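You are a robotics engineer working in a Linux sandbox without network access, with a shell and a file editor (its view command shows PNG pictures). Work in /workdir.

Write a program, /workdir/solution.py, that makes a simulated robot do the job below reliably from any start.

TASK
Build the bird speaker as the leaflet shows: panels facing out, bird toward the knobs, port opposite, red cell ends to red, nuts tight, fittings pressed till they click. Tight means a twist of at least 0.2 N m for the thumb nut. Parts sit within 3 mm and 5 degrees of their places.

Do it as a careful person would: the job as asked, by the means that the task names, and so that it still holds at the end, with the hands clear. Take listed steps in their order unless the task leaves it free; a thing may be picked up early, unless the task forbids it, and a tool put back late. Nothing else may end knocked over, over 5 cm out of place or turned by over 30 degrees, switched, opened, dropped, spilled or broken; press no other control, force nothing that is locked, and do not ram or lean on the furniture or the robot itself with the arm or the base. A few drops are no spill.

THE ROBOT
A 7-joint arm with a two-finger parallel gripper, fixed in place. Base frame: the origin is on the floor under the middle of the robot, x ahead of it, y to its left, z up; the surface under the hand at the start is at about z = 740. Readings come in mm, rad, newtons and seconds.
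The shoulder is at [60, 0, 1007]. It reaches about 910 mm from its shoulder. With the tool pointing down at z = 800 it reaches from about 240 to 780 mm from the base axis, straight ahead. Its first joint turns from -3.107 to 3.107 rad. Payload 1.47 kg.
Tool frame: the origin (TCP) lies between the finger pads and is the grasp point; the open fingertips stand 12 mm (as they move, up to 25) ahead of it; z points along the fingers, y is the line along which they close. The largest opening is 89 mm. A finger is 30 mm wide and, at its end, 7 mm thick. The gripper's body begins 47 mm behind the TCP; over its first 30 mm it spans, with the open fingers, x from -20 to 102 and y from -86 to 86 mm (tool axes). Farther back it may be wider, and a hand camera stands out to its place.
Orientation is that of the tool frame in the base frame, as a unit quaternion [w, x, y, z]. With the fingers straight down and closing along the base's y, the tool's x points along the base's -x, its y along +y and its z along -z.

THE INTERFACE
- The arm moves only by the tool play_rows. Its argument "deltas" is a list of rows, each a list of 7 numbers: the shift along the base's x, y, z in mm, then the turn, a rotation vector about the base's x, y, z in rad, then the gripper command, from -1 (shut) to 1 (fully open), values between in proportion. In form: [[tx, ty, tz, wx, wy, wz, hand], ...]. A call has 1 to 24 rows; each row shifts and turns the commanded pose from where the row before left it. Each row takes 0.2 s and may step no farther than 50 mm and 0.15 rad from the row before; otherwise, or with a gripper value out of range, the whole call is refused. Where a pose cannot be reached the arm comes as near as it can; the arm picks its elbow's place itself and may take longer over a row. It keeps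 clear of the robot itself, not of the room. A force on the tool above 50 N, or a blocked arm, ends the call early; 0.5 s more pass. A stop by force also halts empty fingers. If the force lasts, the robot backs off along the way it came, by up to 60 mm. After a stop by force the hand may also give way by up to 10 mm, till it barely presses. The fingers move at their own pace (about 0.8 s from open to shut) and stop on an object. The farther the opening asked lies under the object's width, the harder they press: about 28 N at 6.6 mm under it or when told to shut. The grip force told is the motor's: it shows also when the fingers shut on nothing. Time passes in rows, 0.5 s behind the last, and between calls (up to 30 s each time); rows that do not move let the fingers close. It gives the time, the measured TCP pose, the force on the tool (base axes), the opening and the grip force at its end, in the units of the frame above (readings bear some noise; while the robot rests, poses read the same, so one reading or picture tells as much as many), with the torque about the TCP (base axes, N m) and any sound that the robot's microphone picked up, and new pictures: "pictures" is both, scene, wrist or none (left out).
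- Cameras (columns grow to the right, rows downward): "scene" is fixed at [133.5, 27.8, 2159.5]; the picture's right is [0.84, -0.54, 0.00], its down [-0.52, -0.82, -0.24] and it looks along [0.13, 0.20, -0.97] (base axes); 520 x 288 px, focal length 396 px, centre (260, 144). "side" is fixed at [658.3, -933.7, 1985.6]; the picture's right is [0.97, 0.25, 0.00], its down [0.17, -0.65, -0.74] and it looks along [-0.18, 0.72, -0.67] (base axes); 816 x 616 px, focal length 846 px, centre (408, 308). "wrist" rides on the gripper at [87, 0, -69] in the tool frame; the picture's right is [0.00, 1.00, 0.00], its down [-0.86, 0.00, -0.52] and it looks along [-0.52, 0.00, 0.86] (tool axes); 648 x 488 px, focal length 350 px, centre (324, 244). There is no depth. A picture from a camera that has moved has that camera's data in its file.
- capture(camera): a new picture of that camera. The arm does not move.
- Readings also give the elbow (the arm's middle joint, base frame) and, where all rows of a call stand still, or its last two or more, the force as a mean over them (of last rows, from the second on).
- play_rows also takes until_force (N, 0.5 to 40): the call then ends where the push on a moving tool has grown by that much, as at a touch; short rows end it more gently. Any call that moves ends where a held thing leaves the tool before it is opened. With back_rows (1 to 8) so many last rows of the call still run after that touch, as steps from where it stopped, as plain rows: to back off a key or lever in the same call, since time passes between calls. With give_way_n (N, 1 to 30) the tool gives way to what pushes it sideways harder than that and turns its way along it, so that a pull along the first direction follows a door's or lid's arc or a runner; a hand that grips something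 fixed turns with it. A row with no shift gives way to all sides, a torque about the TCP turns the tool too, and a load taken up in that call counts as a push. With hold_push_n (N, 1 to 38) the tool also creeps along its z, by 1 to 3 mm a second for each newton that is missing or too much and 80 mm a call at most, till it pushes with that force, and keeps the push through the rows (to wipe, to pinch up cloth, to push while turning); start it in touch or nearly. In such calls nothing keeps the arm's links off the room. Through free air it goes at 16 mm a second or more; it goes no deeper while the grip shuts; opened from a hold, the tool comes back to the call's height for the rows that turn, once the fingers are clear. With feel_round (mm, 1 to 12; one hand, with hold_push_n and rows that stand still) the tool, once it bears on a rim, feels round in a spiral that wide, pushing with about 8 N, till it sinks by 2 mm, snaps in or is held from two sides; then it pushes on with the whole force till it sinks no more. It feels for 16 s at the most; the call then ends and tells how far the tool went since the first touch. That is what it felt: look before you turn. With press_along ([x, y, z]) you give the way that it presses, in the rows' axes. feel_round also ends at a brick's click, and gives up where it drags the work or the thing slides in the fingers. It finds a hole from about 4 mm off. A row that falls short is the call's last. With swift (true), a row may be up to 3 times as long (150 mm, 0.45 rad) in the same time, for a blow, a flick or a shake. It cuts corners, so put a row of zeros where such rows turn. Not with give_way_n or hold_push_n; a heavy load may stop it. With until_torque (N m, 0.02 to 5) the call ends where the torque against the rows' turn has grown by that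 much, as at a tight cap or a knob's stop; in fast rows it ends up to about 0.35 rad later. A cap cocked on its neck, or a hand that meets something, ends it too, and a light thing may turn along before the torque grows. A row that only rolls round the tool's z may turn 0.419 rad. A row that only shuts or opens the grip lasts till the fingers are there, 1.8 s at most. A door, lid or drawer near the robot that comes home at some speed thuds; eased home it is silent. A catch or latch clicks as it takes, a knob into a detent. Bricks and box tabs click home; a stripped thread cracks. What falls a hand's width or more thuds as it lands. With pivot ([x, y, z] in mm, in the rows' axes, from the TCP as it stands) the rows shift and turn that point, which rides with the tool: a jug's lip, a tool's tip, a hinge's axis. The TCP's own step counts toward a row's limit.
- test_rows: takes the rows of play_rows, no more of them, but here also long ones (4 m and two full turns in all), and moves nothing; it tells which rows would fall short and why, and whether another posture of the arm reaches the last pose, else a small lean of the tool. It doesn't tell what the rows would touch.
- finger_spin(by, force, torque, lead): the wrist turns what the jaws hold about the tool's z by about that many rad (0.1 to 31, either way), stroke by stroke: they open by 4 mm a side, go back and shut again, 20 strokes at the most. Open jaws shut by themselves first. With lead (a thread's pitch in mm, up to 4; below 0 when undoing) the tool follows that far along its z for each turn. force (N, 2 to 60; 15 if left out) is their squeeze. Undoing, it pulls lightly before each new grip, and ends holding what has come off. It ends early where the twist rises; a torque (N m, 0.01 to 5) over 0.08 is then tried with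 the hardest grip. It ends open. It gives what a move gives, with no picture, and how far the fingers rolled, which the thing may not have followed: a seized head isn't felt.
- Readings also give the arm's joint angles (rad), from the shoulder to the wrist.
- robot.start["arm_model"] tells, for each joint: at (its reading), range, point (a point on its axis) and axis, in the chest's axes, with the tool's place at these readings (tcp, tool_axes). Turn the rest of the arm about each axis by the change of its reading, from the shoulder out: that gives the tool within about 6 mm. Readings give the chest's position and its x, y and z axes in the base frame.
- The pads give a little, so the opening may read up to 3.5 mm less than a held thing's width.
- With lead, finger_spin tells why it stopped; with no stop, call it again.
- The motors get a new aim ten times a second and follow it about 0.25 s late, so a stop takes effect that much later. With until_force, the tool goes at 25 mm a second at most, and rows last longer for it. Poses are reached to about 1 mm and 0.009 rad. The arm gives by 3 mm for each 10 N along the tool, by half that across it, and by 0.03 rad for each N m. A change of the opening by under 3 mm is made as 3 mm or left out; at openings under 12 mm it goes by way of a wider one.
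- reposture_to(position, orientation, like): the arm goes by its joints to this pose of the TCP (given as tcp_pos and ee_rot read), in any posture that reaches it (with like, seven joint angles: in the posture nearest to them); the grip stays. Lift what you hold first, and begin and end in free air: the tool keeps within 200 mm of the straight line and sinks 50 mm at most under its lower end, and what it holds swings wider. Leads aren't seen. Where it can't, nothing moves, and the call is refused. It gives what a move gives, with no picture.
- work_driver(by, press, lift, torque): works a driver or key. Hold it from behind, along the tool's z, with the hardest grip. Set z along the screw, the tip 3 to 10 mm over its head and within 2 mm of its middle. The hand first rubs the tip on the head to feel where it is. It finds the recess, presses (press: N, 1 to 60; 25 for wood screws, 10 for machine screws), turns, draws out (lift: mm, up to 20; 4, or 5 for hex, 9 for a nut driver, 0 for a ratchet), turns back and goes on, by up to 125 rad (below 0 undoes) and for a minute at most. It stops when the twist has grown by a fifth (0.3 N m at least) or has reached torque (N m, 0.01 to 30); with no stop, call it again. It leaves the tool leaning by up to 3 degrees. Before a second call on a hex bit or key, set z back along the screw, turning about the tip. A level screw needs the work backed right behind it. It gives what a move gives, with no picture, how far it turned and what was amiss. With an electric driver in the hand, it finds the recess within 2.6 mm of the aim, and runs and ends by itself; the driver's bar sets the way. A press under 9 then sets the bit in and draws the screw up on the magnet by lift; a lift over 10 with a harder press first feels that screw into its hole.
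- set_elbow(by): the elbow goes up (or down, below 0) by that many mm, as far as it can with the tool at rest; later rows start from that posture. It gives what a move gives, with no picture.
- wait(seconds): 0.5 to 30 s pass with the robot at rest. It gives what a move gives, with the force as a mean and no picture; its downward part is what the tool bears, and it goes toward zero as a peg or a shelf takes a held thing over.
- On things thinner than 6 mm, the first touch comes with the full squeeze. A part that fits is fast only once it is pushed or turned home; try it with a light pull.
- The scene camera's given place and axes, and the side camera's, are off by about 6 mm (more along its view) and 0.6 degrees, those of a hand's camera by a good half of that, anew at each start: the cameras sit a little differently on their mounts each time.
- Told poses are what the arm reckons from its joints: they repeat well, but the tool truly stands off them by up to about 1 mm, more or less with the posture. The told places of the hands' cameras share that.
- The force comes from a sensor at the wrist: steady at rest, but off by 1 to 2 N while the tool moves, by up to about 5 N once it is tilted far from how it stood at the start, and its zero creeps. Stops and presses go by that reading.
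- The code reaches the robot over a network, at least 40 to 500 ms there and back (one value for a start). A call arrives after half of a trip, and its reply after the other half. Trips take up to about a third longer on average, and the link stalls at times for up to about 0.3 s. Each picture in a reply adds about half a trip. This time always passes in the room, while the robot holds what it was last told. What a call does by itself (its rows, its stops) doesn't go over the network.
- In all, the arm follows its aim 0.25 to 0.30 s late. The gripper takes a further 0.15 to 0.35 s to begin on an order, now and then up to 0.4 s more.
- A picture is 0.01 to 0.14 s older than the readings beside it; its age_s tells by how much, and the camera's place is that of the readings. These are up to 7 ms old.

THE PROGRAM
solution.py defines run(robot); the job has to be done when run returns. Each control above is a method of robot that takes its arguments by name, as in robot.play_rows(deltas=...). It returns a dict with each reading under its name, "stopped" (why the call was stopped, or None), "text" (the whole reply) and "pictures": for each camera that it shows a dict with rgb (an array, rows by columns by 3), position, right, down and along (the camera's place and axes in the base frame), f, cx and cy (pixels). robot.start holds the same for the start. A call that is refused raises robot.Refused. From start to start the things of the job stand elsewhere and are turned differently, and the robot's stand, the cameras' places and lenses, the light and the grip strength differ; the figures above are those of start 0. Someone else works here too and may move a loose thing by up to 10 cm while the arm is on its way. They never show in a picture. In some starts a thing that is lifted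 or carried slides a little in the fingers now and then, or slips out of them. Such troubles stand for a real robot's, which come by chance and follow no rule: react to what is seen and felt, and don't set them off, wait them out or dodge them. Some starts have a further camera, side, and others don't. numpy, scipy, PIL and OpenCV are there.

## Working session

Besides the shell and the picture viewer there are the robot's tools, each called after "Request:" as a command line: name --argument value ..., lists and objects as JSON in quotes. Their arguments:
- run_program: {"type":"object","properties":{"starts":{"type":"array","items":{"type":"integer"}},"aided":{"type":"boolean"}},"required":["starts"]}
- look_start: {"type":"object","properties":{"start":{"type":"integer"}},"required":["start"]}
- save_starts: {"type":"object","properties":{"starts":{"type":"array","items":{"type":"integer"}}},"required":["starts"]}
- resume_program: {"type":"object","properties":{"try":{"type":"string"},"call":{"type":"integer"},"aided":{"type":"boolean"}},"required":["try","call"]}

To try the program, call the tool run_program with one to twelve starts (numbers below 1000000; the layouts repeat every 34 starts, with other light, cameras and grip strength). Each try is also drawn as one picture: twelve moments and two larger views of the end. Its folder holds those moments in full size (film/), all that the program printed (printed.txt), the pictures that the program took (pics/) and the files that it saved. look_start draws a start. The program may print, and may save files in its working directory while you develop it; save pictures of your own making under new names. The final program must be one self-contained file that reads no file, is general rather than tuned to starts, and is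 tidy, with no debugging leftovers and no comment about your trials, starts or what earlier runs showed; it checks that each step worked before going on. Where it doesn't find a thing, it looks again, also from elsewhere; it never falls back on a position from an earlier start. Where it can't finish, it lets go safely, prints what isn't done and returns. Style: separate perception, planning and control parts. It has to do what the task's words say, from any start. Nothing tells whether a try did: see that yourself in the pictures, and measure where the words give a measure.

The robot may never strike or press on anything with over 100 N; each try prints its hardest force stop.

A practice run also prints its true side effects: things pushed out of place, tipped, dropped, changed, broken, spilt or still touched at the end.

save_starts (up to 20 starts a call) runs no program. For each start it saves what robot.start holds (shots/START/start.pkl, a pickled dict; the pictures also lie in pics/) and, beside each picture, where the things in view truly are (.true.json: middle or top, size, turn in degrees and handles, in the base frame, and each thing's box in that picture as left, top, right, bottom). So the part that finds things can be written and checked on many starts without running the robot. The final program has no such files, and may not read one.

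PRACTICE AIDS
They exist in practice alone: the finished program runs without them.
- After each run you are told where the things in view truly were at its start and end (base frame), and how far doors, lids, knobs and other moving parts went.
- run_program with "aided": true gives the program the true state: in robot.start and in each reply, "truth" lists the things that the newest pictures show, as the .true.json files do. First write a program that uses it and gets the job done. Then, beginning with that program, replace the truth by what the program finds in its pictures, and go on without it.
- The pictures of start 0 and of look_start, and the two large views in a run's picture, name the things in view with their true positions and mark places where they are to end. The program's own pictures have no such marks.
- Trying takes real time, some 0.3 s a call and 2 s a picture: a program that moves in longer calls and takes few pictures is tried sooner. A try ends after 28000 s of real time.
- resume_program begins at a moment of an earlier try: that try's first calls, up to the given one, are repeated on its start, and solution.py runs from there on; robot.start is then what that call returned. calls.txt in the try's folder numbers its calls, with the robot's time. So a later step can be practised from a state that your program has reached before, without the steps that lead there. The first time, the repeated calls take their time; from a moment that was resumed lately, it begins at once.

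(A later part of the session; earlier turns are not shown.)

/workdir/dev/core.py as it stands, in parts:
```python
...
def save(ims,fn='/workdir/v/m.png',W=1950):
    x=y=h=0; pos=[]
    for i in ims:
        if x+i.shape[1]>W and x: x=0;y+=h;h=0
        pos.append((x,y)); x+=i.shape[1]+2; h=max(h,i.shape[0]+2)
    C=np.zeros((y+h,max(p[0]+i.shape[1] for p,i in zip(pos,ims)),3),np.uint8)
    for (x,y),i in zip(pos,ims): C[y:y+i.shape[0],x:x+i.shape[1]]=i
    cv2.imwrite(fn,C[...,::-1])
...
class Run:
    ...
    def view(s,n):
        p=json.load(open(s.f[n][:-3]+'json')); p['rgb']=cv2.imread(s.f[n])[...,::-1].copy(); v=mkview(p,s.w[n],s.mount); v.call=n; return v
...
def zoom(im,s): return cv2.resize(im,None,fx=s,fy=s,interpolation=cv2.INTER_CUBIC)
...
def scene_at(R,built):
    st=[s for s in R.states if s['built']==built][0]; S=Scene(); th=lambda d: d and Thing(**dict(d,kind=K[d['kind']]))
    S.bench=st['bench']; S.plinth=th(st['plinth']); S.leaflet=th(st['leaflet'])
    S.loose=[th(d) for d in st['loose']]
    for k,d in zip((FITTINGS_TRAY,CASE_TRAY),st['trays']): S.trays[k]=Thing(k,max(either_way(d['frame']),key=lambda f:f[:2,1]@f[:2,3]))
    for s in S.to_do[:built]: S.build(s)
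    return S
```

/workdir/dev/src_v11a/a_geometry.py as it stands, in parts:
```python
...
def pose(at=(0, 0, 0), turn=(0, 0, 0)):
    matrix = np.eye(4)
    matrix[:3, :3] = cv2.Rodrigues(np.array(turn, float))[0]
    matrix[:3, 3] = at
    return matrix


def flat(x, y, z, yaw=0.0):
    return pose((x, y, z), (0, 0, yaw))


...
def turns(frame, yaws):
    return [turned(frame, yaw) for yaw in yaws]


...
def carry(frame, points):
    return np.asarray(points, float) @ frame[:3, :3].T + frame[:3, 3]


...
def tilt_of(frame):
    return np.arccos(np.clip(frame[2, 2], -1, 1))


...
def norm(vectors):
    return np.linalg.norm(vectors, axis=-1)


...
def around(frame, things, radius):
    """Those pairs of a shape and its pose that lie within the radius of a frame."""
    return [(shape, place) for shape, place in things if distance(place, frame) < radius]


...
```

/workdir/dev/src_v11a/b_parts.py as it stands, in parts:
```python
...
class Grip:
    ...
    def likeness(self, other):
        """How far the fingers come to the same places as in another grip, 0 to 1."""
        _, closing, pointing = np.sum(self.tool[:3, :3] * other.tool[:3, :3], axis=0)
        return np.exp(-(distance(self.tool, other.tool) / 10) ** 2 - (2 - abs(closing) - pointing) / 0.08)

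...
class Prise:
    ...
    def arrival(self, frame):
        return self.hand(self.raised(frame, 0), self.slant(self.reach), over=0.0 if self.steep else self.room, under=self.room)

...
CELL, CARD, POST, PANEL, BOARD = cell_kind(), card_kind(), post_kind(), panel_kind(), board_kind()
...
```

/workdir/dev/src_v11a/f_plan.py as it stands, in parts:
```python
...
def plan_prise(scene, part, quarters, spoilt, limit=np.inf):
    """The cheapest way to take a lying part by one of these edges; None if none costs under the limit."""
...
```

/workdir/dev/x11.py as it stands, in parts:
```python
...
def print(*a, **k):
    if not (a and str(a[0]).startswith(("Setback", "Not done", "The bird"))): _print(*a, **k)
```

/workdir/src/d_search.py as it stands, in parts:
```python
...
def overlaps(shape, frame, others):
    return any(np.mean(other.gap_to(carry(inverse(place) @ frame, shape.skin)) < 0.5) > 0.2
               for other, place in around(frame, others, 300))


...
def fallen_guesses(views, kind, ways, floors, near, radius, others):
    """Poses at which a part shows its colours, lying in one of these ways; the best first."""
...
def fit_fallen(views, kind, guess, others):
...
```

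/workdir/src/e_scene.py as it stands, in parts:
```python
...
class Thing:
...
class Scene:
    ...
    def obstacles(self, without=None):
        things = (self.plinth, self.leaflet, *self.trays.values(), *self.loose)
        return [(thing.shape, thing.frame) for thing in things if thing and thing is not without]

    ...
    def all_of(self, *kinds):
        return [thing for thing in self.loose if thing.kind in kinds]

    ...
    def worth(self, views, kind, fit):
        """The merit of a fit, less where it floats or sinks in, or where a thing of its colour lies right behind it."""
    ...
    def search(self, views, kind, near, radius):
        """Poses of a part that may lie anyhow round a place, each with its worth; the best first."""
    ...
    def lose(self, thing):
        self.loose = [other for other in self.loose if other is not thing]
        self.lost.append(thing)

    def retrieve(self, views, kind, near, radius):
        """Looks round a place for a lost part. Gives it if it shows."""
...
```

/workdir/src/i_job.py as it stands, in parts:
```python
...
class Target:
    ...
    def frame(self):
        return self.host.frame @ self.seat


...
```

```bash
cd /workdir && python3 - <<'EOF'
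import cv2,glob,numpy as np
fs=sorted(f for f in glob.glob('/workdir/runs/057_start5023/o_*.jpg') if 402<=int(f.split('/')[-1].split('_')[1])<=427)
print([f.split('/')[-1][2:] for f in fs])
fs=fs[:12]
C=np.zeros((3*340,1800,3),np.uint8)
for k,f in enumerate(fs):
    i=cv2.resize(cv2.imread(f),(450,340),interpolation=cv2.INTER_AREA); cv2.putText(i,f.split('/')[-1][2:6],(4,18),0,.6,(0,255,255),2); C[k//4*340:k//4*340+340,k%4*450:k%4*450+450]=i
cv2.imwrite('/workdir/v/m1.png',C)
import re
rows=[]
for f in sorted(glob.glob('runs/0[3-5]*/log.txt')):
    last=None
    for l in open(f):
        m=re.match(r'(\d+) search panel ([-\d.]+) \[(.*)\] ([\d.]+)',l)
        if m and m[1]!=last:
            last=m[1]
            if float(m[2])>0.4: rows.append((float(m[4]),float(m[2]),f.split('/')[1]))
up=sorted(r[1] for r in rows if r[0]<17); print('upright',up)
print('leaning',sorted((r[1],round(r[0])) for r in rows if 17<=r[0]<78)); print('flat',sorted(r[1] for r in rows if r[0]>=78))
EOF
grep -n "^LEAFLET\|def leaflet_kind" -A8 src/b_parts.py | head -30; grep -n "RELIEF_GRIPS" -B14 -A4 src/b_parts.py | head -60
```

```text
['0403_024_found.jpg', '0404_025_found.jpg', '0404_030_found.jpg', '0405_026_found.jpg', '0408_027_found.jpg', '0410_028_found.jpg', '0411_029_found.jpg', '0413_031_spot.jpg', '0423_032_found.jpg', '0424_033_found.jpg', '0425_034_found.jpg', '0427_035_spot.jpg']
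upright [0.46, 0.48, 0.56, 0.56, 0.63, 0.94, 1.1, 1.15, 1.15, 1.21, 1.22]
leaning [(0.42, 19), (0.59, 35), (0.66, 66), (0.8, 53), (0.87, 43), (0.88, 78), (0.9, 60), (0.93, 77), (0.99, 73), (1.0, 77), (1.01, 77), (1.02, 66), (1.04, 65), (1.06, 77), (1.08, 66), (1.1, 78)]
flat [0.61, 0.63, 0.64, 0.69, 0.7, 0.73, 0.75, 0.76, 0.78, 0.78, 0.82, 0.84, 0.85, 0.85, 0.86, 0.86, 0.87, 0.87, 0.88, 0.88, 0.91, 0.91, 0.91, 0.93, 0.93, 0.94, 0.95, 0.96, 0.96, 0.96, 0.97, 0.97, 0.98, 0.98, 0.99, 0.99, 0.99, 1.0, 1.0, 1.0, 1.01, 1.01, 1.01, 1.02, 1.02, 1.02, 1.02, 1.03, 1.03, 1.03, 1.04, 1.04, 1.04, 1.05, 1.05, 1.05, 1.06, 1.06, 1.06, 1.06, 1.07, 1.07, 1.07, 1.08, 1.08, 1.08, 1.08, 1.09, 1.11, 1.11, 1.11, 1.11, 1.12, 1.12, 1.13, 1.13, 1.13, 1.14, 1.15, 1.15, 1.15, 1.16, 1.16, 1.17, 1.17, 1.18, 1.18, 1.19, 1.19, 1.2, 1.21, 1.23, 1.23, 1.24, 1.26, 1.26, 1.26, 1.27, 1.27, 1.32, 1.33, 1.34, 1.34, 1.35, 1.36, 1.37, 1.41]
318:def leaflet_kind():
319-    lean = pose(turn=(-0.51, 0, 0))
320-    shape = Shape(8).block((-210, 210), (0, 4), (0, 297), lean)
321-    shape.hull([(x, y, z) for x in (-210, 210) for y, z in ((5, 0), (150, 0), (150, 255))])     # its stand
322-    corners = carry(lean, [(-210, 0, 297), (-210, 0, 0), (210, 0, 0), (210, 0, 297)])
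323-    for a, b in zip(corners, np.roll(corners, -1, axis=0)):
324-        shape.line(a, b)
325-    margin = np.vstack([patch((-205, 205), (0, 0), (6, 16), 40), *(patch((a * 195, a * 203), (0, 0), (6, 150)) for a in (-1, 1))])
326-    wood = np.vstack([patch((-205, 205), (-20, -8), (0, 0), 40), *(patch((a * 222, a * 235), (0, 15), (0, 0), 10) for a in (-1, 1))])
466-def knob_kind():
467-    shape = Shape(2).cylinder((0, 0), 12, (0, 15.3), rims=(0, 1)).ring((0, 0, 17), 10.3)
468-    grips = [grip for bite in (9, 5) for grip in
469-             pinch((0, 0, 14), bite, 24, 10, spaced(24), both_ways(0.08, 0.16, 0.3), floor=2.5, cost=0.3 * (9 - bite))]
470-    return Kind("knob", shape, [("red", band(0, 10, 16))], 0, grips, thumb(17, spaced(24), both_ways(0.06, 0.15), both_ways(7)),
471-                fall=round_fall(8.3, 24, [("red", band(4, 9, 8.3))], bore_mark()))
472-
473-
474-PLINTH, LEAFLET = plinth_kind(), leaflet_kind()
475-CASE_TRAY, FITTINGS_TRAY = tray_kinds()
476-CELL, CARD, POST, PANEL, BOARD = cell_kind(), card_kind(), post_kind(), panel_kind(), board_kind()
477-NUT, SPEAKER, GRILLE, KNOB = nut_kind(), speaker_kind(), grille_kind(), knob_kind()
478-FITTINGS, CASE = (BOARD, CELL, SPEAKER, GRILLE, NUT, KNOB, CARD), (PANEL, POST)
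479-PARTS = FITTINGS + CASE
480:RELIEF_GRIPS = {"port": relief_grips(36.7, spaced(24)), "bird": relief_grips(65.5, spaced(2), middle=45),
481-                "rosette": relief_grips(62.8, spaced(8) + np.pi / 8) + relief_grips(68, spaced(8), cost=1.0)}
482-HOLDER_END = patch((34, 36.5), (-7, 7), (5.8, 5.8))     # the wall at a seated cell's red end
483-
484-
```

View /workdir/v/m1.png

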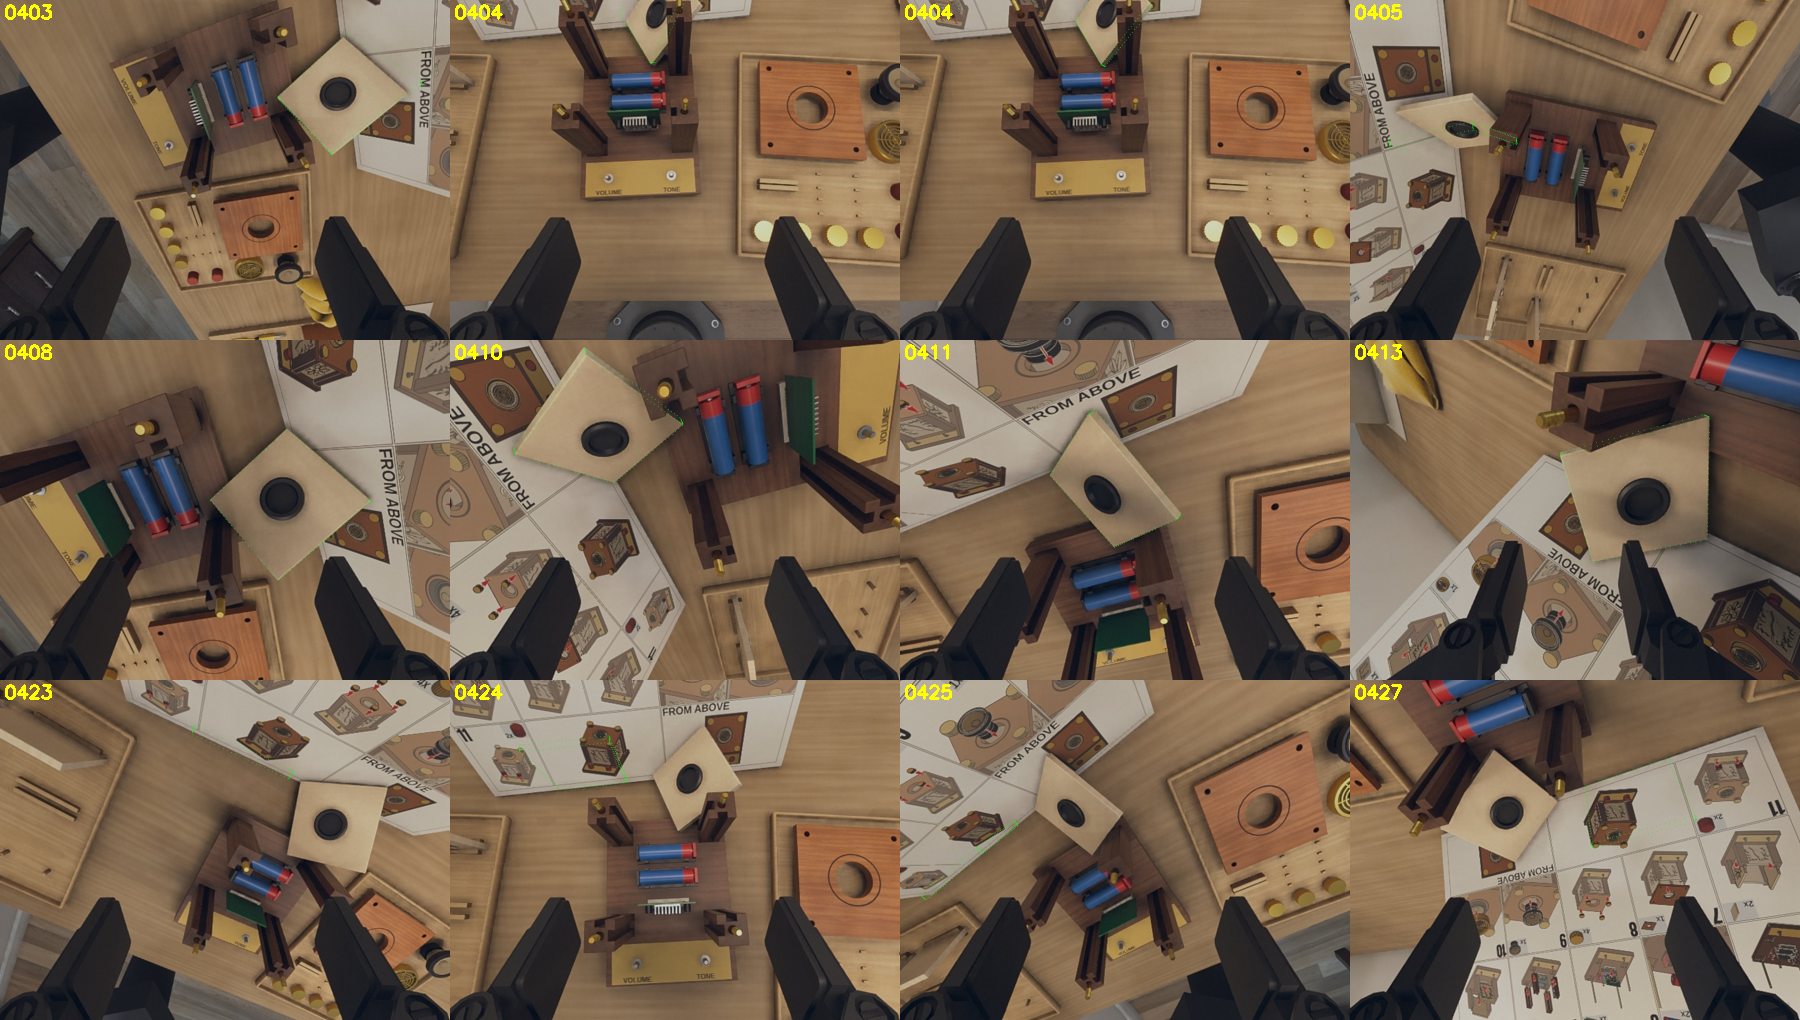

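```bash
cd /workdir && sed -n 95,282p src/f_plan.py; grep -n "def relief_grips" -A12 src/b_parts.py; grep -n "^class Prise" -A75 src/b_parts.py; grep -n "def spun" -A5 src/*.py
```

```text
    gap = gap_between(hand, tool, obstacles)
    for above in climb(tool, bench + HEADROOM - lowest(tool, [(part, held)])):
        if gap < -BRUSH:
            break
        gap = gap_between(hand, above, obstacles, gap)
        if norm(above[:2, 3] - tool[:2, 3]) > 0.5:
            free = above[2, 3] > tool[2, 3] + 25
            gap = min(gap, gap_between(part, above @ held, obstacles) - 2 * BRUSH) if free else -np.inf
    return np.inf if gap < -BRUSH else 3 * (1 - gap / 12) ** 2 + 4 * max(0.0, 1 - gap)


def twins(kind, frame):
    """The poses in which a part looks as it does in this one."""
    return [frame @ flat(0, 0, 0, yaw) for yaw in spaced(kind.symmetry or 24)]


@dataclass
class Transfer:
    grip: Grip
    goal: np.ndarray
    cost: float


def plan_transfer(kind, frame, goals, obstacles, bench, grips):
    """The cheapest grip that takes the part from its pose to one of the goals, or None."""
    strains, visits = {}, {}

    def cached(table, tool, work, *details):
        key = tuple(np.round(tool[:3].ravel() + 1e-4, 2))
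        if key not in table:
            table[key] = work(tool, *details)
        return table[key]

    options = []
    for grip in grips:
        overlean = max(norm(grip.tipped(frame)[:2, 2]) - SLOT_LEAN + 0.02, 0.0) if grip.tip else 0.0
        taking = grip.cost + 80 * overlean + strain(grip.taking(frame)) if overlean < 0.13 else np.inf
        if np.isfinite(taking):
            options += [Transfer(grip, goal, taking + cached(strains, goal @ grip.tool, strain)) for goal in goals]
    best = Transfer(None, None, np.inf)
    for option in sorted(options, key=lambda option: option.cost):
        grip = option.grip
        for tool, opening in ((grip.taking(frame), grip.coming), (option.goal @ grip.tool, grip.going)):
            if option.cost < best.cost:
                option.cost += cached(visits, tool, visit_cost, grip, opening, kind.shape, obstacles, bench)
        if option.cost < best.cost:
            best = option
    return best if best.grip else None


def straight(grips):
    """The grips that bear a push."""
    return [grip for grip in grips if norm(grip.tool[:2, 3]) < 5 and grip.tool[2, 2] < -0.95]


def shunning(grips, spoilt):
    """The grips, made dearer as far as they are like those that have failed."""
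    failed = [grip for grip in spoilt if isinstance(grip, Grip)]
    return [replace(grip, cost=grip.cost + 3 * sum(map(grip.likeness, failed))) for grip in grips]


def plan_pick(scene, parts, goals, grips, limit=np.inf):
    """Of several like parts, the one that is easiest to take to one of the goals; None if none costs under the limit."""
    plans = [(plan_transfer(part.kind, part.frame, goals, scene.obstacles(without=part), scene.bench, grips), part) for part in parts]
    return min(((plan.cost, part) for plan, part in plans if plan and plan.cost < limit),
               key=lambda entry: entry[0], default=(None, None))[1]


def plan_goal(scene, kind, grip, held, goals):
    """The goal to which a part is best brought as it lies in the hand, or None."""
    grip = replace(grip, tool=inverse(held))
    costs = [strain(goal @ grip.tool) for goal in goals]
    costs = [cost + visit_cost(goal @ grip.tool, grip, grip.going, kind.shape, scene.obstacles(), scene.bench)
             if np.isfinite(cost) else cost for cost, goal in zip(costs, goals)]
    return goals[np.argmin(costs)] if np.isfinite(min(costs, default=np.inf)) else None


def plan_press(scene, kind, frame):
    """How the fingertips best press on a part in its place."""
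    plan = plan_transfer(kind, frame, [frame], scene.obstacles(), scene.bench, kind.presses)
    return plan and plan.grip


def plan_parking(scene, panels, goals):
    """A panel, and the seats in a free slot from which a straight grip can take it on; or None."""
    for slot in sorted(scene.free_slots(), key=lambda slot: distance(slot, pose(SHOULDER))):
        seats = [seat for seat in either_way(slot) if plan_pick(scene, [Thing(PANEL, seat)], goals, straight(PANEL.grips), EASY_PLAN)]
        panel = plan_pick(scene, panels, seats, PANEL.grips)
        if panel:
            return panel, seats
    return None


def open_places(scene, count=8):
    """The roomiest places within easy reach, in the trays and on the strip of bench between them."""
    first, second = (carry(tray.frame, np.outer(np.linspace(-100, 100, 9), Y)) for tray in scene.trays.values())
    points = np.vstack([first + share * (second - first) for share in np.linspace(-0.15, 1.15, 40)])
    taken = cKDTree(np.vstack([carry(frame, shape.skin)[:, :2] for shape, frame in scene.obstacles()]))
    worth = np.minimum(taken.query(points[:, :2])[0], 45) - 0.1 * np.abs(norm(points[:, :2] - SHOULDER[:2]) - 520)
    places = []
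    for point in points[np.argsort(-worth)]:
        if len(places) < count and scene.floor_at(point) < scene.bench + DECK and all(norm(point - other) > 45 for other in places):
            places.append(point)
    return places


def berths(scene, kind, slots=True):
    """Sets of poses in which a part can be put down; the best set first."""
    if kind is PANEL:
        if slots:
            yield [seat for slot in scene.free_slots() for seat in either_way(slot)]
        others = [(thing.shape, thing.frame) for thing in scene.loose]
        for slope, angles in ((0.17, [0.0]), (0.6, spaced(4))):
            poses = [spun(scene.trays[CASE_TRAY].frame @ perch @ pose(turn=(slope - np.pi / 2) * X), angle)
                     for perch in PERCHES for angle in angles]
            yield [frame for frame in poses if gap_between(kind.shape, frame, others) > 4]
    spots = [flat(*place[:2], scene.floor_at(place), bearing(pose(place)) + yaw) for place in open_places(scene) for yaw in spaced(8)]
    if kind is CARD:    # it cannot stand, so it has to lie where its top edge can be taken
        spots = [spot for spot in spots if plan_prise(scene, Thing(kind, spot @ kind.lying(kind.fall.releases[0], 0)), [0], [], EASY_PLAN)]
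    for turn in kind.fall.releases:
        poses = [spot @ kind.lying(turn, 1.0 if kind is POST else 6.0) for spot in spots]
        yield [frame for frame in poses if gap_between(kind.shape, frame, around(frame, scene.obstacles(), 400)) > 4]


def resting_place(scene, kind, frame):
    """Where a part can be put down just as it is turned."""
    place = open_places(scene)[0]
    return flat(*place[:2], 0) @ kind.lying(pose(turn=turn_of(frame)), scene.floor_at(place) + 6)


def grips_on(scene, part):
    """The grips on a fallen part that keep the fingertips off the floor."""
    floor = min(scene.floor_at(part.middle), carry(part.frame, part.shape.skin)[:, 2].min()) - BRUSH
    grips = RELIEF_GRIPS.get(part.face, []) if part.kind is PANEL else part.kind.fall.grips
    return [grip for grip in grips if carry(part.frame @ grip.tool, finger_shape(round(grip.width)).skin)[:, 2].min() > floor]


def plan_righting(scene, part, spoilt):
    """The pose by which a fallen part is best taken, the best set of berths for it, and the grips; or None.

    A round part that stands on its head can be taken from any side."""
    kind, others, grips = part.kind, scene.obstacles(without=part), shunning(grips_on(scene, part), spoilt)
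    on_its_head = not kind.symmetry and tilt_of(part.frame) > np.pi - UPRIGHT
    frames = twins(kind, part.frame)[:12:2] if on_its_head else [part.frame]
    for goals in berths(scene, kind):
        plans = [plan_transfer(kind, frame, goals, others, scene.bench, grips) for frame in frames]
        if any(plans):
            return frames[np.argmin([plan.cost if plan else np.inf for plan in plans])], goals, grips
    return None


def prise_cost(scene, prise, part, others):
    """What it costs to come to a lying part's edge and to swing it up."""
    frame = part.frame
    tool, opening = prise.arrival(frame)
    tips = carry(tool, finger_shape(round(opening)).skin)
    low = tips[np.argmin(tips[:, 2])]
    gap = gap_between(hand_shape(round(opening)), tool, others, min(2 * (low[2] - scene.floor_at(low)), 12))
    if gap < 0:
        return np.inf
    start = tool @ pose(-25 * Z)
    swing = prise.swing(frame)
    way = [(above, opening) for above in (tool @ pose(-12 * Z), start, *climb(start, scene.bench + HEADROOM - lowest(start, [])))]
    way += prise.lean(frame)[::3] + swing + [(above, 8) for above in climb(swing[-1][0], 100)]
    for tool, opening in way:
        gap = gap_between(hand_shape(round(opening)), tool, others, gap)
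        if gap < -BRUSH:
            return np.inf
    swept = gap_between(part.shape, swing[-1][0] @ pose(-15 * Z) @ inverse(prise.grip.tool), others)
    return strain(swing[-1][0]) + 3 * (1 - gap / 12) ** 2 + 4 * max(0.0, 1 - gap) + max(0.0, -swept)


def plan_prise(scene, part, quarters, spoilt, limit=np.inf):
    """The cheapest way to take a lying part by one of these edges; None if none costs under the limit."""
    others = around(part.frame, scene.obstacles(without=part), 520)
    failures = [prise.quarter for prise in spoilt if isinstance(prise, Prise)]
    options = [(prise.cost + 4 * failures.count(prise.quarter) + strain(prise.arrival(part.frame)[0]), prise)
               for prise in part.kind.fall.prises[int(part.frame[2, 1] < 0)] if prise.quarter in quarters and prise not in spoilt]
    best = None
    for cost, prise in sorted(options, key=lambda option: option[0]):
        if cost >= limit:
            break
        cost += prise_cost(scene, prise, part, others)
        if cost < limit:
            limit, best = cost, prise
    if part in scene.loose: note("prise", limit, best and (best.quarter, best.bite, best.reach, best.rock))
    return best

178:def relief_grips(width, yaws, middle=47.1, cost=0.0):
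179-    """Grips on the relief of a panel that lies on its back, with the fingertips on its face."""
180-    lying = pose(turn=-np.pi / 2 * X)
181-    return [replace(grip, tool=inverse(lying) @ grip.tool, light=True)
182-            for grip in pinch(carry(lying, (0, -4, middle)), 0, width, 10, yaws, cost=cost)]
183-
184-
185-@dataclass(eq=False)
186-class Prise:
187-    """A grip on an edge of a flat part that lies. The fingers come at a slant, one under the edge and one
188-    on the face; as they raise the edge, the part swings into line with them. Where there is no room for
189-    that, they come steeply, and the hand leans over as it draws the upper fingertip toward the edge."""
190-    edge: np.ndarray    # in the part's frame: on the edge's lower corner, y off the upper face, z outward
186:class Prise:
187-    """A grip on an edge of a flat part that lies. The fingers come at a slant, one under the edge and one
188-    on the face; as they raise the edge, the part swings into line with them. Where there is no room for
189-    that, they come steeply, and the hand leans over as it draws the upper fingertip toward the edge."""
190-    edge: np.ndarray    # in the part's frame: on the edge's lower corner, y off the upper face, z outward
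191-    yaw: float          # 0 or a half turn of the hand
192-    bite: float         # how far the lower finger reaches past the corner
193-    reach: float        # how far from the edge the upper fingertip lands
194-    thickness: float
195-    length: float       # from this edge to the opposite one
196-    room: float         # between each finger and the part, as they come
197-    quarter: int = 0    # the quarter turns from the part's top to this edge
198-    rock: float = 0.0   # the upper finger rocks a panel on its relief by so much, which raises the edge
199-
200-    @property
201-    def cost(self):
202-        aside = self.edge[:3, 0] @ (self.edge[:3, 3] - self.length / 2 * Z)
203-        return 0.2 * (9 - self.bite) ** 1.7 + 0.03 * abs(aside) + 0.02 * self.reach + 15 * self.rock
204-
205-    @property
206-    def steep(self):
207-        return self.reach > PINCH_REACH
208-
209-    @property
210-    def grip(self):
211-        return Grip(self.hand(self.edge, 0.0)[0], self.thickness, 14, 0.0, makeshift=True)
212-
213-    def slant(self, reach):
214-        return np.arccos(self.bite / np.hypot(reach, self.thickness)) - np.arctan2(self.thickness, reach)
215-
216-    def hand(self, edge, slant, over=0.0, under=0.0):
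217-        """The tool's pose and opening on an edge, with so much room over and under it."""
218-        opening = self.bite * np.tan(slant) + self.thickness / np.cos(slant) + over + under
219-        centre = pose((0, under - opening / 2, self.bite - finger_length(opening)), self.yaw * Z)
220-        return edge @ pose(turn=-slant * X) @ DOWNWARD @ centre, opening
221-
222-    def raised(self, frame, angle):
223-        """The edge's pose with the part swung up by the angle."""
224-        rocked = frame @ self.edge @ pose((0, -4, -65), -self.rock * X) @ pose((0, 4, 65))
225-        return rocked @ pose(-self.length * Z, -angle * X) @ pose((self.length - 3 * angle) * Z)
226-
227-    def arrival(self, frame):
228-        return self.hand(self.raised(frame, 0), self.slant(self.reach), over=0.0 if self.steep else self.room, under=self.room)
229-
230-    def lean(self, frame):
231-        reaches = np.linspace(self.reach, PINCH_REACH, int(max(self.reach - PINCH_REACH, 0) / 4) + 1) if self.steep else []
232-        return [self.hand(self.raised(frame, 0.002 * (self.reach - reach)), self.slant(reach)) for reach in reaches]
233-
234-    def swing(self, frame):
235-        reach = min(self.reach, PINCH_REACH)
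236-        slant, start = self.slant(reach), 0.002 * (self.reach - reach)
237-        return [self.hand(self.raised(frame, start + angle), slant - angle) for angle in slant * np.linspace(0.2, 1, 5)]
238-
239-
240-def panel_prises(face_up):
241-    bites = [(bite, reach, 0.0) for bite in (9, 7, 5, 3.5, 2) for reach in (bite, 10, 14, 30, 45, 62)]
242-    bites = [entry for entry in bites if entry[1] <= PINCH_REACH] if face_up else bites + [(7, 84, 0.14), (5, 84, 0.14)]
243-    return [Prise(spun(flat(0, 0, 0, np.pi * face_up), quarter * np.pi / 2) @ pose((aside, -4, 94.2 + 1.15 * (quarter % 2))),
244-                  yaw, bite, reach, thickness=8, length=94.2, room=4, quarter=quarter, rock=rock)
245-            for quarter, yaw, aside, (bite, reach, rock) in itertools.product(range(4), spaced(2), both_ways(15, 30), bites)]
246-
247-
248-def card_prises(face_up):
249-    return [Prise(flat(0, 0, 0, np.pi * face_up) @ pose((aside, -0.8, 51)), yaw, bite, reach, thickness=1.6, length=51, room=2)
250-            for yaw, aside, (bite, reach) in itertools.product(spaced(2), both_ways(8), ((7, 11), (5, 10), (3.5, 8)))]
251-
252-
253-@dataclass(eq=False)
254-class Fall:
255-    """What it takes to find a part that has fallen, and to set it upright again."""
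256-    middle: tuple
257-    paint: list         # colours that it shows from any side
258-    turns: list         # the ways in which it may lie
259-    rests: list         # those in which it lies on a level floor, other than upright
260-    releases: list      # those in which it may be let go, the best first
261-    grips: list = field(default_factory=list)
src/b_parts.py:173:def spun(frame, angle):
src/b_parts.py-174-    """A panel's pose, turned in its own plane."""
src/b_parts.py-175-    return frame @ pose((0, 0, 47.1), angle * Y) @ pose((0, 0, -47.1))
src/b_parts.py-176-
src/b_parts.py-177-
src/b_parts.py-178-def relief_grips(width, yaws, middle=47.1, cost=0.0):
```

```bash
cd /workdir && cat > dev/t57.py <<'EOF'
exec(open('/workdir/dev/core.py').read())
VERBOSE=True
R=Run('057_start5023'); S=scene_at(R,7)
p=min(S.all_of(PANEL),key=lambda p:norm(p.frame[:2,3]-(204,642))); p.face='port'
if len(S.all_of(PANEL))==4: S.lose(p)
else: S.lost[:]=[Thing(PANEL,flat(480,500,850),'port')]
part=S.retrieve([R.view(n) for n in (408,410,411,404)],PANEL,np.array([536,528,810.]),60); part.face='port'
print(part.frame, part.middle)
for q in range(4):
    t=time.time(); pr=plan_prise(S,part,[q],[]); print(q, pr and (pr.bite,pr.reach,pr.yaw,pr.arrival(part.frame)[0][:3,2]), time.time()-t)
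pickle.dump(part.frame,open('/workdir/dev/p57.pkl','wb'))
S.lose(part)
print([ (round(w,2),carry(f,PANEL.fall.middle).round()) for w,f in S.search([R.view(n) for n in (423,424,425)],PANEL,part.middle,160)[:3]])
EOF
python3 dev/t57.py; grep -E "^41[2-9] " runs/057_start5023/replies.txt | cut -c1-230
```

```text
search panel 0.08 [586.4 491.1 772.9] 90.00139644196082
search panel 0.04468151683115917 [520.7 555.  773. ] 90.34203198562416
412 play_rows {} 24 rows [-11.45  19.97  24.51  -1.1   -0.11   2.53] hand 0.05 -> t: 1373.6 | tcp_pos: [537.4, 528.6, 935.2] | ee_rot: [0.222, -0.049, 0.965, -0.134] | force: [-1.1, 0.3, 0.8] | moment: [0.01, -0.11, 0.04] | width:
413 play_rows {'pictures': 'wrist'} 12 rows [ -3.98   6.95 -44.12  -0.57   0.15   0.77] hand 0.05 -> t: 1376.5 | tcp_pos: [533.4, 534.4, 891.8] | ee_rot: [0.157, -0.472, 0.817, -0.292] | force: [-1.4, 0.2, 0.8] | moment: [0.01, -0
414 play_rows {} 3 rows [ -9.91   6.29 -64.36   0.     0.01  -0.  ] hand 0.05 -> t: 1377.9 | tcp_pos: [523.0, 541.2, 827.3] | ee_rot: [0.153, -0.472, 0.819, -0.289] | force: [-1.3, 0.5, 1.0] | moment: [-0.01, -0.09, 0.04] | width:
415 play_rows {} 2 rows [  7.81  -4.99 -11.     0.    -0.    -0.  ] hand 0.05 -> t: 1378.9 | tcp_pos: [530.8, 536.1, 816.5] | ee_rot: [0.153, -0.472, 0.819, -0.289] | force: [-1.2, 0.4, 1.0] | moment: [0.0, -0.07, 0.05] | width: 4
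416 play_rows {'until_force': 3.0} 17 rows [  8.64  -5.4  -12.66   0.    -0.    -0.  ] hand 0.05 -> t: 1382.2 | tcp_pos: [536.7, 533.3, 810.1] | ee_rot: [0.153, -0.472, 0.819, -0.289] | force: [-1.4, 0.4, 0.6] | moment: [-0.03, -0
417 play_rows {} 2 rows [ 0.  0.  0. -0.  0. -0.] hand 0.05 -> t: 1383.1 | tcp_pos: [535.5, 534.1, 810.6] | ee_rot: [0.153, -0.472, 0.819, -0.288] | force: [-1.1, 0.4, 0.7] | mean force: [-1.31, 0.21, 0.67] | moment: [-0.01, -0.1,
418 play_rows {} 3 rows [-1.66  1.09  1.2   0.    0.    0.  ] hand -0.08 -> t: 1384.3 | tcp_pos: [534.1, 535.0, 811.8] | ee_rot: [0.155, -0.469, 0.819, -0.29] | force: [-1.1, 0.4, 0.8] | mean force: [-1.11, 0.45, 0.88] | moment: [
419 play_rows {} 3 rows [-0.2   0.13  0.3  -0.   -0.   -0.  ] hand -0.24 -> t: 1385.7 | tcp_pos: [534.1, 535.0, 811.7] | ee_rot: [0.155, -0.469, 0.819, -0.29] | force: [-1.2, 0.5, 0.8] | mean force: [-1.19, 0.43, 0.76] | moment: [Traceback (most recent call last):
  File "/workdir/dev/t57.py", line 7, in <module>
    part=S.retrieve([R.view(n) for n in (408,410,411,404)],PANEL,np.array([536,528,810.]),60); part.face='port'
                                                                                               ^^^^^^^^^
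AttributeError: 'NoneType' object has no attribute 'face' and no __dict__ for setting new attributes
```

```bash
cd /workdir && grep -n "def tilts_about" -A6 src/b_parts.py; grep -n "def lying" -A8 src/b_parts.py; cat > dev/t57.py <<'EOF'
exec(open('/workdir/dev/core.py').read())
VERBOSE=True
R=Run('057_start5023'); S=scene_at(R,7)
print(len(S.all_of(PANEL)), len(PANEL.fall.turns))
S.lost[:]=[Thing(PANEL,flat(480,500,850),'port')]
base=list(PANEL.fall.turns)
for name,turns_ in (('base',base),('spun',base+[pose(turn=t*X)@pose(turn=np.pi/4*Y) for t in (-1.1,-0.7,-0.3)])):
    PANEL.fall.turns[:]=turns_
    for ns,near,r in (((403,404,405),(480,500,900),160),((408,410,411,404),(536,528,810),50),((423,424,425),(511,531,761),160)):
        t=time.time(); res=S.search([R.view(n) for n in ns],PANEL,np.array(near,float),r)
        print(name,ns,[ (round(float(w),2),carry(f,PANEL.fall.middle).round().tolist(),round(np.degrees(tilt_of(f)))) for w,f in res[:2]],round(time.time()-t))
        if res[0][0]>0.75: pickle.dump(res[0][1],open('/workdir/dev/p57.pkl','wb'))
EOF
python3 dev/t57.py
```

```text
162:def tilts_about(axis, least, most):
163-    return about(axis, *np.arange(least, most + 0.1, np.pi / 8))
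164-
165-
166-def all_round(point, width, yaws, bites, asides=both_ways(4, 8, 11)):
167-    """Grips on a point from all round the line along which the fingers close."""
168-    return [Grip(flat(*point, yaw) @ DOWNWARD @ pose(turn=pitch * Y) @ pose((aside, 0, bite - finger_length(width))),
285:    def lying(self, turn, floor):
286-        """Its pose when it is turned so and lies on a floor, with its middle over the origin."""
287-        frame = turn @ pose(np.negative(self.fall.middle))
288-        return shifted(frame, (floor - carry(frame, self.shape.skin)[:, 2].min()) * Z)
289-
290-
291-def plinth_kind():
292-    shape = Shape(3).block((-77, 77), (-123, 77), (6, POCKET))
293-    shape.rectangle((-77, 77), (-124, 77), DECK).rectangle((-70.3, 70.3), (-122.4, -78), DECK + 0.35)
3 5
base (403, 404, 405) [(0.44, [434.0, 645.0, 786.0], 25), (0.33, [435.0, 644.0, 785.0], 26)] 56
base (408, 410, 411, 404) [(0.04, [513.0, 560.0, 773.0], 91), (0.01, [557.0, 523.0, 768.0], 90)] 21
base (423, 424, 425) [(0.56, [449.0, 644.0, 793.0], 0), (0.49, [475.0, 623.0, 790.0], 2)] 95
spun (403, 404, 405) [(0.25, [453.0, 634.0, 822.0], 48), (0.25, [561.0, 520.0, 744.0], 90)] 77
spun (408, 410, 411, 404) [(0.04, [513.0, 560.0, 773.0], 91), (0.01, [557.0, 523.0, 768.0], 90)] 26
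spun (423, 424, 425) [(0.56, [449.0, 644.0, 793.0], 0), (0.49, [475.0, 623.0, 790.0], 2)] 121
```

```bash
cd /workdir && md5sum solution.py dev/final_v10.py && diff -rq src dev/src_v11a; grep -E "^(39[4-9]|40[0-5]) " runs/057_start5023/replies.txt | cut -c1-200; grep -n "def likeness" -A22 src/*.py | sed -n 1,60p; grep -n "sunlit" src/*.py | cut -c1-200
```

```text
a52062855bce4a8a02f10aba27daab73  solution.py
a52062855bce4a8a02f10aba27daab73  dev/final_v10.py
Files src/d_search.py and dev/src_v11a/d_search.py differ
Files src/e_scene.py and dev/src_v11a/e_scene.py differ
Files src/h_look.py and dev/src_v11a/h_look.py differ
Files src/i_job.py and dev/src_v11a/i_job.py differ
394 play_rows {'until_force': 5.0} 24 rows [  0.    0.  -88.5  -0.   -0.   -0. ] hand -1.00 -> t: 1279.3 | tcp_pos: [480.0, 502.0, 970.2] | ee_rot: [-0.002, 0.931, -0.365, -0.001] | force: [-0.7, 0.0,
395 play_rows {'pictures': 'wrist'} 1 rows [ 0.  0.  0.  0. -0.  0.] hand -1.00 -> t: 1280.1 | tcp_pos: [480.0, 502.1, 970.2] | ee_rot: [-0.001, 0.931, -0.365, -0.001] | force: [-0.9, 0.1, 0.9] | mean
396 play_rows {'until_force': 7.0} 9 rows [ 0.    0.   43.01 -0.    0.   -0.  ] hand -1.00 -> t: 1282.8 | tcp_pos: [480.3, 502.2, 1013.4] | ee_rot: [-0.001, 0.931, -0.364, -0.001] | force: [-0.7, 0.3,
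397 play_rows {} 2 rows [ 0.  0.  0. -0.  0.  0.] hand -1.00 -> t: 1283.8 | tcp_pos: [480.1, 502.4, 1013.3] | ee_rot: [-0.001, 0.931, -0.364, -0.001] | force: [-0.7, 0.2, 0.5] | mean force: [-0.78, 0.
398 play_rows {} 24 rows [-75.32 -21.33  16.75  -0.    -0.01   2.84] hand -1.00 -> t: 1289.2 | tcp_pos: [405.8, 479.9, 1030.1] | ee_rot: [0.0, 0.5, 0.866, 0.002] | force: [-0.7, -0.3, 0.3] | moment: [
399 play_rows {'pictures': 'wrist'} 1 rows [ 0.  0.  0.  0. -0.  0.] hand -1.00 -> t: 1290.0 | tcp_pos: [405.6, 480.3, 1029.9] | ee_rot: [0.0, 0.501, 0.866, 0.002] | force: [-0.9, 0.1, 0.4] | mean for
400 play_rows {'pictures': 'wrist'} 12 rows [  24.88 -112.88    0.11   -0.     -0.      1.31] hand -1.00 -> t: 1293.0 | tcp_pos: [431.3, 366.9, 1029.8] | ee_rot: [-0.002, -0.131, 0.991, 0.001] | force
401 play_rows {} 24 rows [27.95 42.03  0.08 -0.   -0.   -2.84] hand -1.00 -> t: 1298.3 | tcp_pos: [458.5, 408.7, 1030.7] | ee_rot: [0.0, 0.947, 0.321, 0.0] | force: [-0.6, -0.1, 0.8] | moment: [0.0, -
402 play_rows {} 1 rows [ 0.  0.  0.  0.  0. -0.] hand -1.00 -> t: 1299.1 | tcp_pos: [458.5, 408.7, 1030.8] | ee_rot: [0.0, 0.947, 0.322, 0.001] | force: [-0.7, 0.2, 0.7] | mean force: [-0.87, 0.11, 0
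403 play_rows {'pictures': 'wrist'} 14 rows [-15.29  40.71 -25.75  -0.     0.     1.44] hand 1.00 -> t: 1302.5 | tcp_pos: [442.8, 449.0, 1004.5] | ee_rot: [-0.001, 0.501, 0.866, -0.002] | force: [-1.1
404 play_rows {'pictures': 'wrist'} 14 rows [ -86.57 -144.73  -40.2     0.86   -0.2    -1.19] hand 1.00 -> t: 1305.9 | tcp_pos: [356.1, 304.7, 964.3] | ee_rot: [-0.14, 0.859, 0.357, 0.339] | force: [-
405 play_rows {'pictures': 'wrist'} 14 rows [144.36  91.78  40.52  -0.2    0.86  -1.19] hand 1.00 -> t: 1309.4 | tcp_pos: [500.5, 397.1, 1004.0] | ee_rot: [0.0, 0.966, -0.258, -0.001] | force: [-1.1, 
src/b_parts.py:100:    def likeness(self, other):
src/b_parts.py-101-        """How far the fingers come to the same places as in another grip, 0 to 1."""
src/b_parts.py-102-        _, closing, pointing = np.sum(self.tool[:3, :3] * other.tool[:3, :3], axis=0)
src/b_parts.py-103-        return np.exp(-(distance(self.tool, other.tool) / 10) ** 2 - (2 - abs(closing) - pointing) / 0.08)
src/b_parts.py-104-
src/b_parts.py-105-    def tipped(self, frame):
src/b_parts.py-106-        return frame @ pose(turn=self.tip * np.cross(self.tool[:3, 1], Z))
src/b_parts.py-107-
src/b_parts.py-108-    def taking(self, frame):
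src/b_parts.py-109-        """The tool's pose as it takes a part that stands at this pose."""
src/b_parts.py-110-        return self.tipped(frame) @ self.tool
src/b_parts.py-111-
src/b_parts.py-112-
src/b_parts.py-113-def pinch(point, bite, width, room, yaws, tilts=(0.0,), floor=-np.inf, aside=0.0, cost=0.0):
src/b_parts.py-114-    """Grips from above about a point that lies bite behind the fingertips, which stay over the floor.
src/b_parts.py-115-
src/b_parts.py-116-    They tilt about the line along which the fingers close. With aside the point
src/b_parts.py-117-    lies that far from the pads' middle, toward their lower corner."""
src/b_parts.py-118-    grips = []
src/b_parts.py-119-    for yaw, tilt in itertools.product(yaws, tilts):
src/b_parts.py-120-        height = max(point[2], floor + bite * np.cos(tilt) + (15.5 - aside) * abs(np.sin(tilt)))
src/b_parts.py-121-        back = pose((aside * np.sign(tilt), 0, bite - finger_length(width)))
src/b_parts.py-122-        tool = flat(*point[:2], height, yaw) @ DOWNWARD @ pose(turn=tilt * Y) @ back
--
src/c_fit.py:93:    def likeness(self, colour):
src/c_fit.py-94-        """How well each pixel has the colour, 0 to 1."""
src/c_fit.py-95-        if colour not in self.likenesses:
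src/c_fit.py-96-            misses = [np.maximum(np.abs(self.tones - spans.mean(axis=1)) - np.ptp(spans, axis=1) / 2, 0)
src/c_fit.py-97-                      for spans in np.float32(COLOURS[colour])]
src/c_fit.py-98-            self.likenesses[colour] = np.max([np.exp(-np.square(miss) @ np.float32([70, 800, 500])) for miss in misses], axis=0)
src/c_fit.py-99-        return self.likenesses[colour]
src/c_fit.py-100-
src/c_fit.py-101-
src/c_fit.py-102-def visible_edges(view, shape, frame, others):
src/c_fit.py-103-    """The shape's edge points and directions that the view shows, in the shape's own frame."""
src/c_fit.py-104-    eye = carry(inverse(frame), view.eye)
src/c_fit.py-105-    points, tangents = shape.edges_from(eye)
src/c_fit.py-106-    rays = unit(points - eye)
src/c_fit.py-107-    keep = ~shape.hides(eye, points, -0.15) & (norm(np.cross(rays, tangents)) > 0.25)
src/c_fit.py-108-    keep[keep] = ~shape.hides(eye, points[keep] - 50 * rays[keep], 1.0)     # edges that merge with nearer ones
src/c_fit.py-109-    keep[keep] = view.sees(carry(frame, points[keep]), others)
src/c_fit.py-110-    return points[keep], tangents[keep]
src/c_fit.py-111-
src/c_fit.py-112-
src/c_fit.py-113-def edge_normals(view, frame, points, tangents):
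src/c_fit.py-114-    pixels = view.project(carry(frame, points))
src/c_fit.py-115-    along = unit(view.project(carry(frame, points + 0.1 * tangents)) - pixels)
src/b_parts.py:34:    "sunlit": [((0.12, 0.6), (-0.17, -0.06), (-0.22, -0.07)), ((0.15, 0.7), (-0.26, -0.12), (-0.34, -0.1))],
src/b_parts.py:412:    fall = Fall((0, 0, 47.1), [("sunlit", patch((-45, 45), (0, 0), (3, 91), 60))], tilts_about(X, -np.pi / 2, 0),
```

```bash
cd /workdir && cat > dev/t58.py <<'EOF'
exec(open('/workdir/dev/core.py').read())
R=Run('057_start5023'); ims=[]
for n in (408,423,425):
    v=R.view(n); ims+=[zoom(v.rgb,.7)]+[zoom(np.repeat((255*v.likeness(c)).astype(np.uint8)[...,None],3,2),.7) for c in ('sunlit','pale')]
save(ims,W=1400)
S=scene_at(R,7); V=[R.view(n) for n in (408,410,411,404)]; near=np.array([536,528,810.]); others=around(pose(near),S.obstacles(),400)
G=fallen_guesses(V,PANEL,PANEL.fall.turns,{S.bench+18,S.bench},near,50,others)
for g in G[:12]:
    f=fit_fallen(V,PANEL,g,others); print(carry(g,PANEL.fall.middle).round(),round(np.degrees(tilt_of(g))),'->',carry(f.frame,PANEL.fall.middle).round(),round(np.degrees(tilt_of(f.frame))),round(f.support,2),round(S.worth(V,PANEL,f),2),overlaps(PANEL.shape,f.frame,others))
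print(S.leaflet.frame, S.plinth.frame)
EOF
python3 dev/t58.py; sed -n 22,42p src/b_parts.py
```

```text
[539. 568. 803.] 23 -> [537. 571. 802.] 17 0.17 -0.22 False
[564. 564. 794.] 45 -> [564. 565. 792.] 43 0.18 -0.11 False
[564. 565. 805.] 0 -> [565. 565. 807.] 2 0.13 -0.22 False
[570. 518. 803.] 23 -> [569. 518. 806.] 20 0.19 -0.22 False
[575. 528. 805.] 0 -> [575. 528. 804.] 1 0.17 -0.22 False
[576. 521. 787.] 0 -> [573. 521. 788.] 5 0.19 -0.17 False
[573. 521. 785.] 23 -> [575. 523. 780.] 23 0.27 -0.2 False
[521. 538. 787.] 0 -> [519. 535. 787.] 4 0.17 -0.07 False
[523. 545. 785.] 23 -> [524. 545. 789.] 23 0.21 -0.12 False
[524. 578. 794.] 45 -> [523. 578. 794.] 46 0.14 -0.22 False
[554. 520. 762.] 68 -> [555. 521. 770.] 80 0.41 0.22 False
[556. 519. 780.] 68 -> [552. 520. 781.] 80 0.37 0.36 False
[[  0.779   0.627  -0.016 513.579]
 [ -0.627   0.779  -0.019 589.389]
 [  0.      0.025   1.    739.977]
 [  0.      0.      0.      1.   ]] [[  0.734   0.679   0.    441.885]
 [ -0.679   0.734   0.    458.437]
 [ -0.     -0.      1.    739.95 ]
 [  0.      0.      0.      1.   ]]
COLOURS = {
    "wood": [((-0.3, 0.15), (-0.04, 0.04), (-0.06, 0.08))],
    "walnut": [((-0.75, -0.05), (0.05, 0.22), (-0.22, -0.02))],
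    "dark": [((-1.6, -0.35), (-0.01, 0.18), (-0.34, -0.1))],
    "yellow": [((-0.35, 0.45), (-0.08, 0.06), (0.17, 0.6))],
    "brass": [((-0.6, 0.45), (-0.14, 0.12), (0.22, 0.8)), ((0.3, 0.8), (-0.28, -0.16), (-0.35, 0.5))],
    "orange": [((-0.35, 0.35), (0.13, 0.28), (-0.04, 0.22))],
    "red": [((-0.8, 0.4), (0.32, 1.2), (-0.45, 0.0))],
    "blue": [((-1.6, -0.1), (-1.0, -0.38), (-0.95, -0.5))],
    "green": [((-1.8, -0.2), (-0.8, -0.24), (-0.22, 0.2))],
    "black": [((-2.5, -0.5), (-0.3, -0.08), (-0.5, -0.2))],
    "pale": [((0.12, 0.6), (-0.17, -0.06), (-0.22, -0.07))],
    "sunlit": [((0.12, 0.6), (-0.17, -0.06), (-0.22, -0.07)), ((0.15, 0.7), (-0.26, -0.12), (-0.34, -0.1))],
    "white": [((-0.1, 0.7), (-0.32, -0.14), (-0.4, -0.18))],
}


def finger_length(opening):
    """How far the fingertips stand ahead of the TCP."""
    return np.sqrt(55.0 ** 2 - (opening / 2 - 9) ** 2) - 30
```

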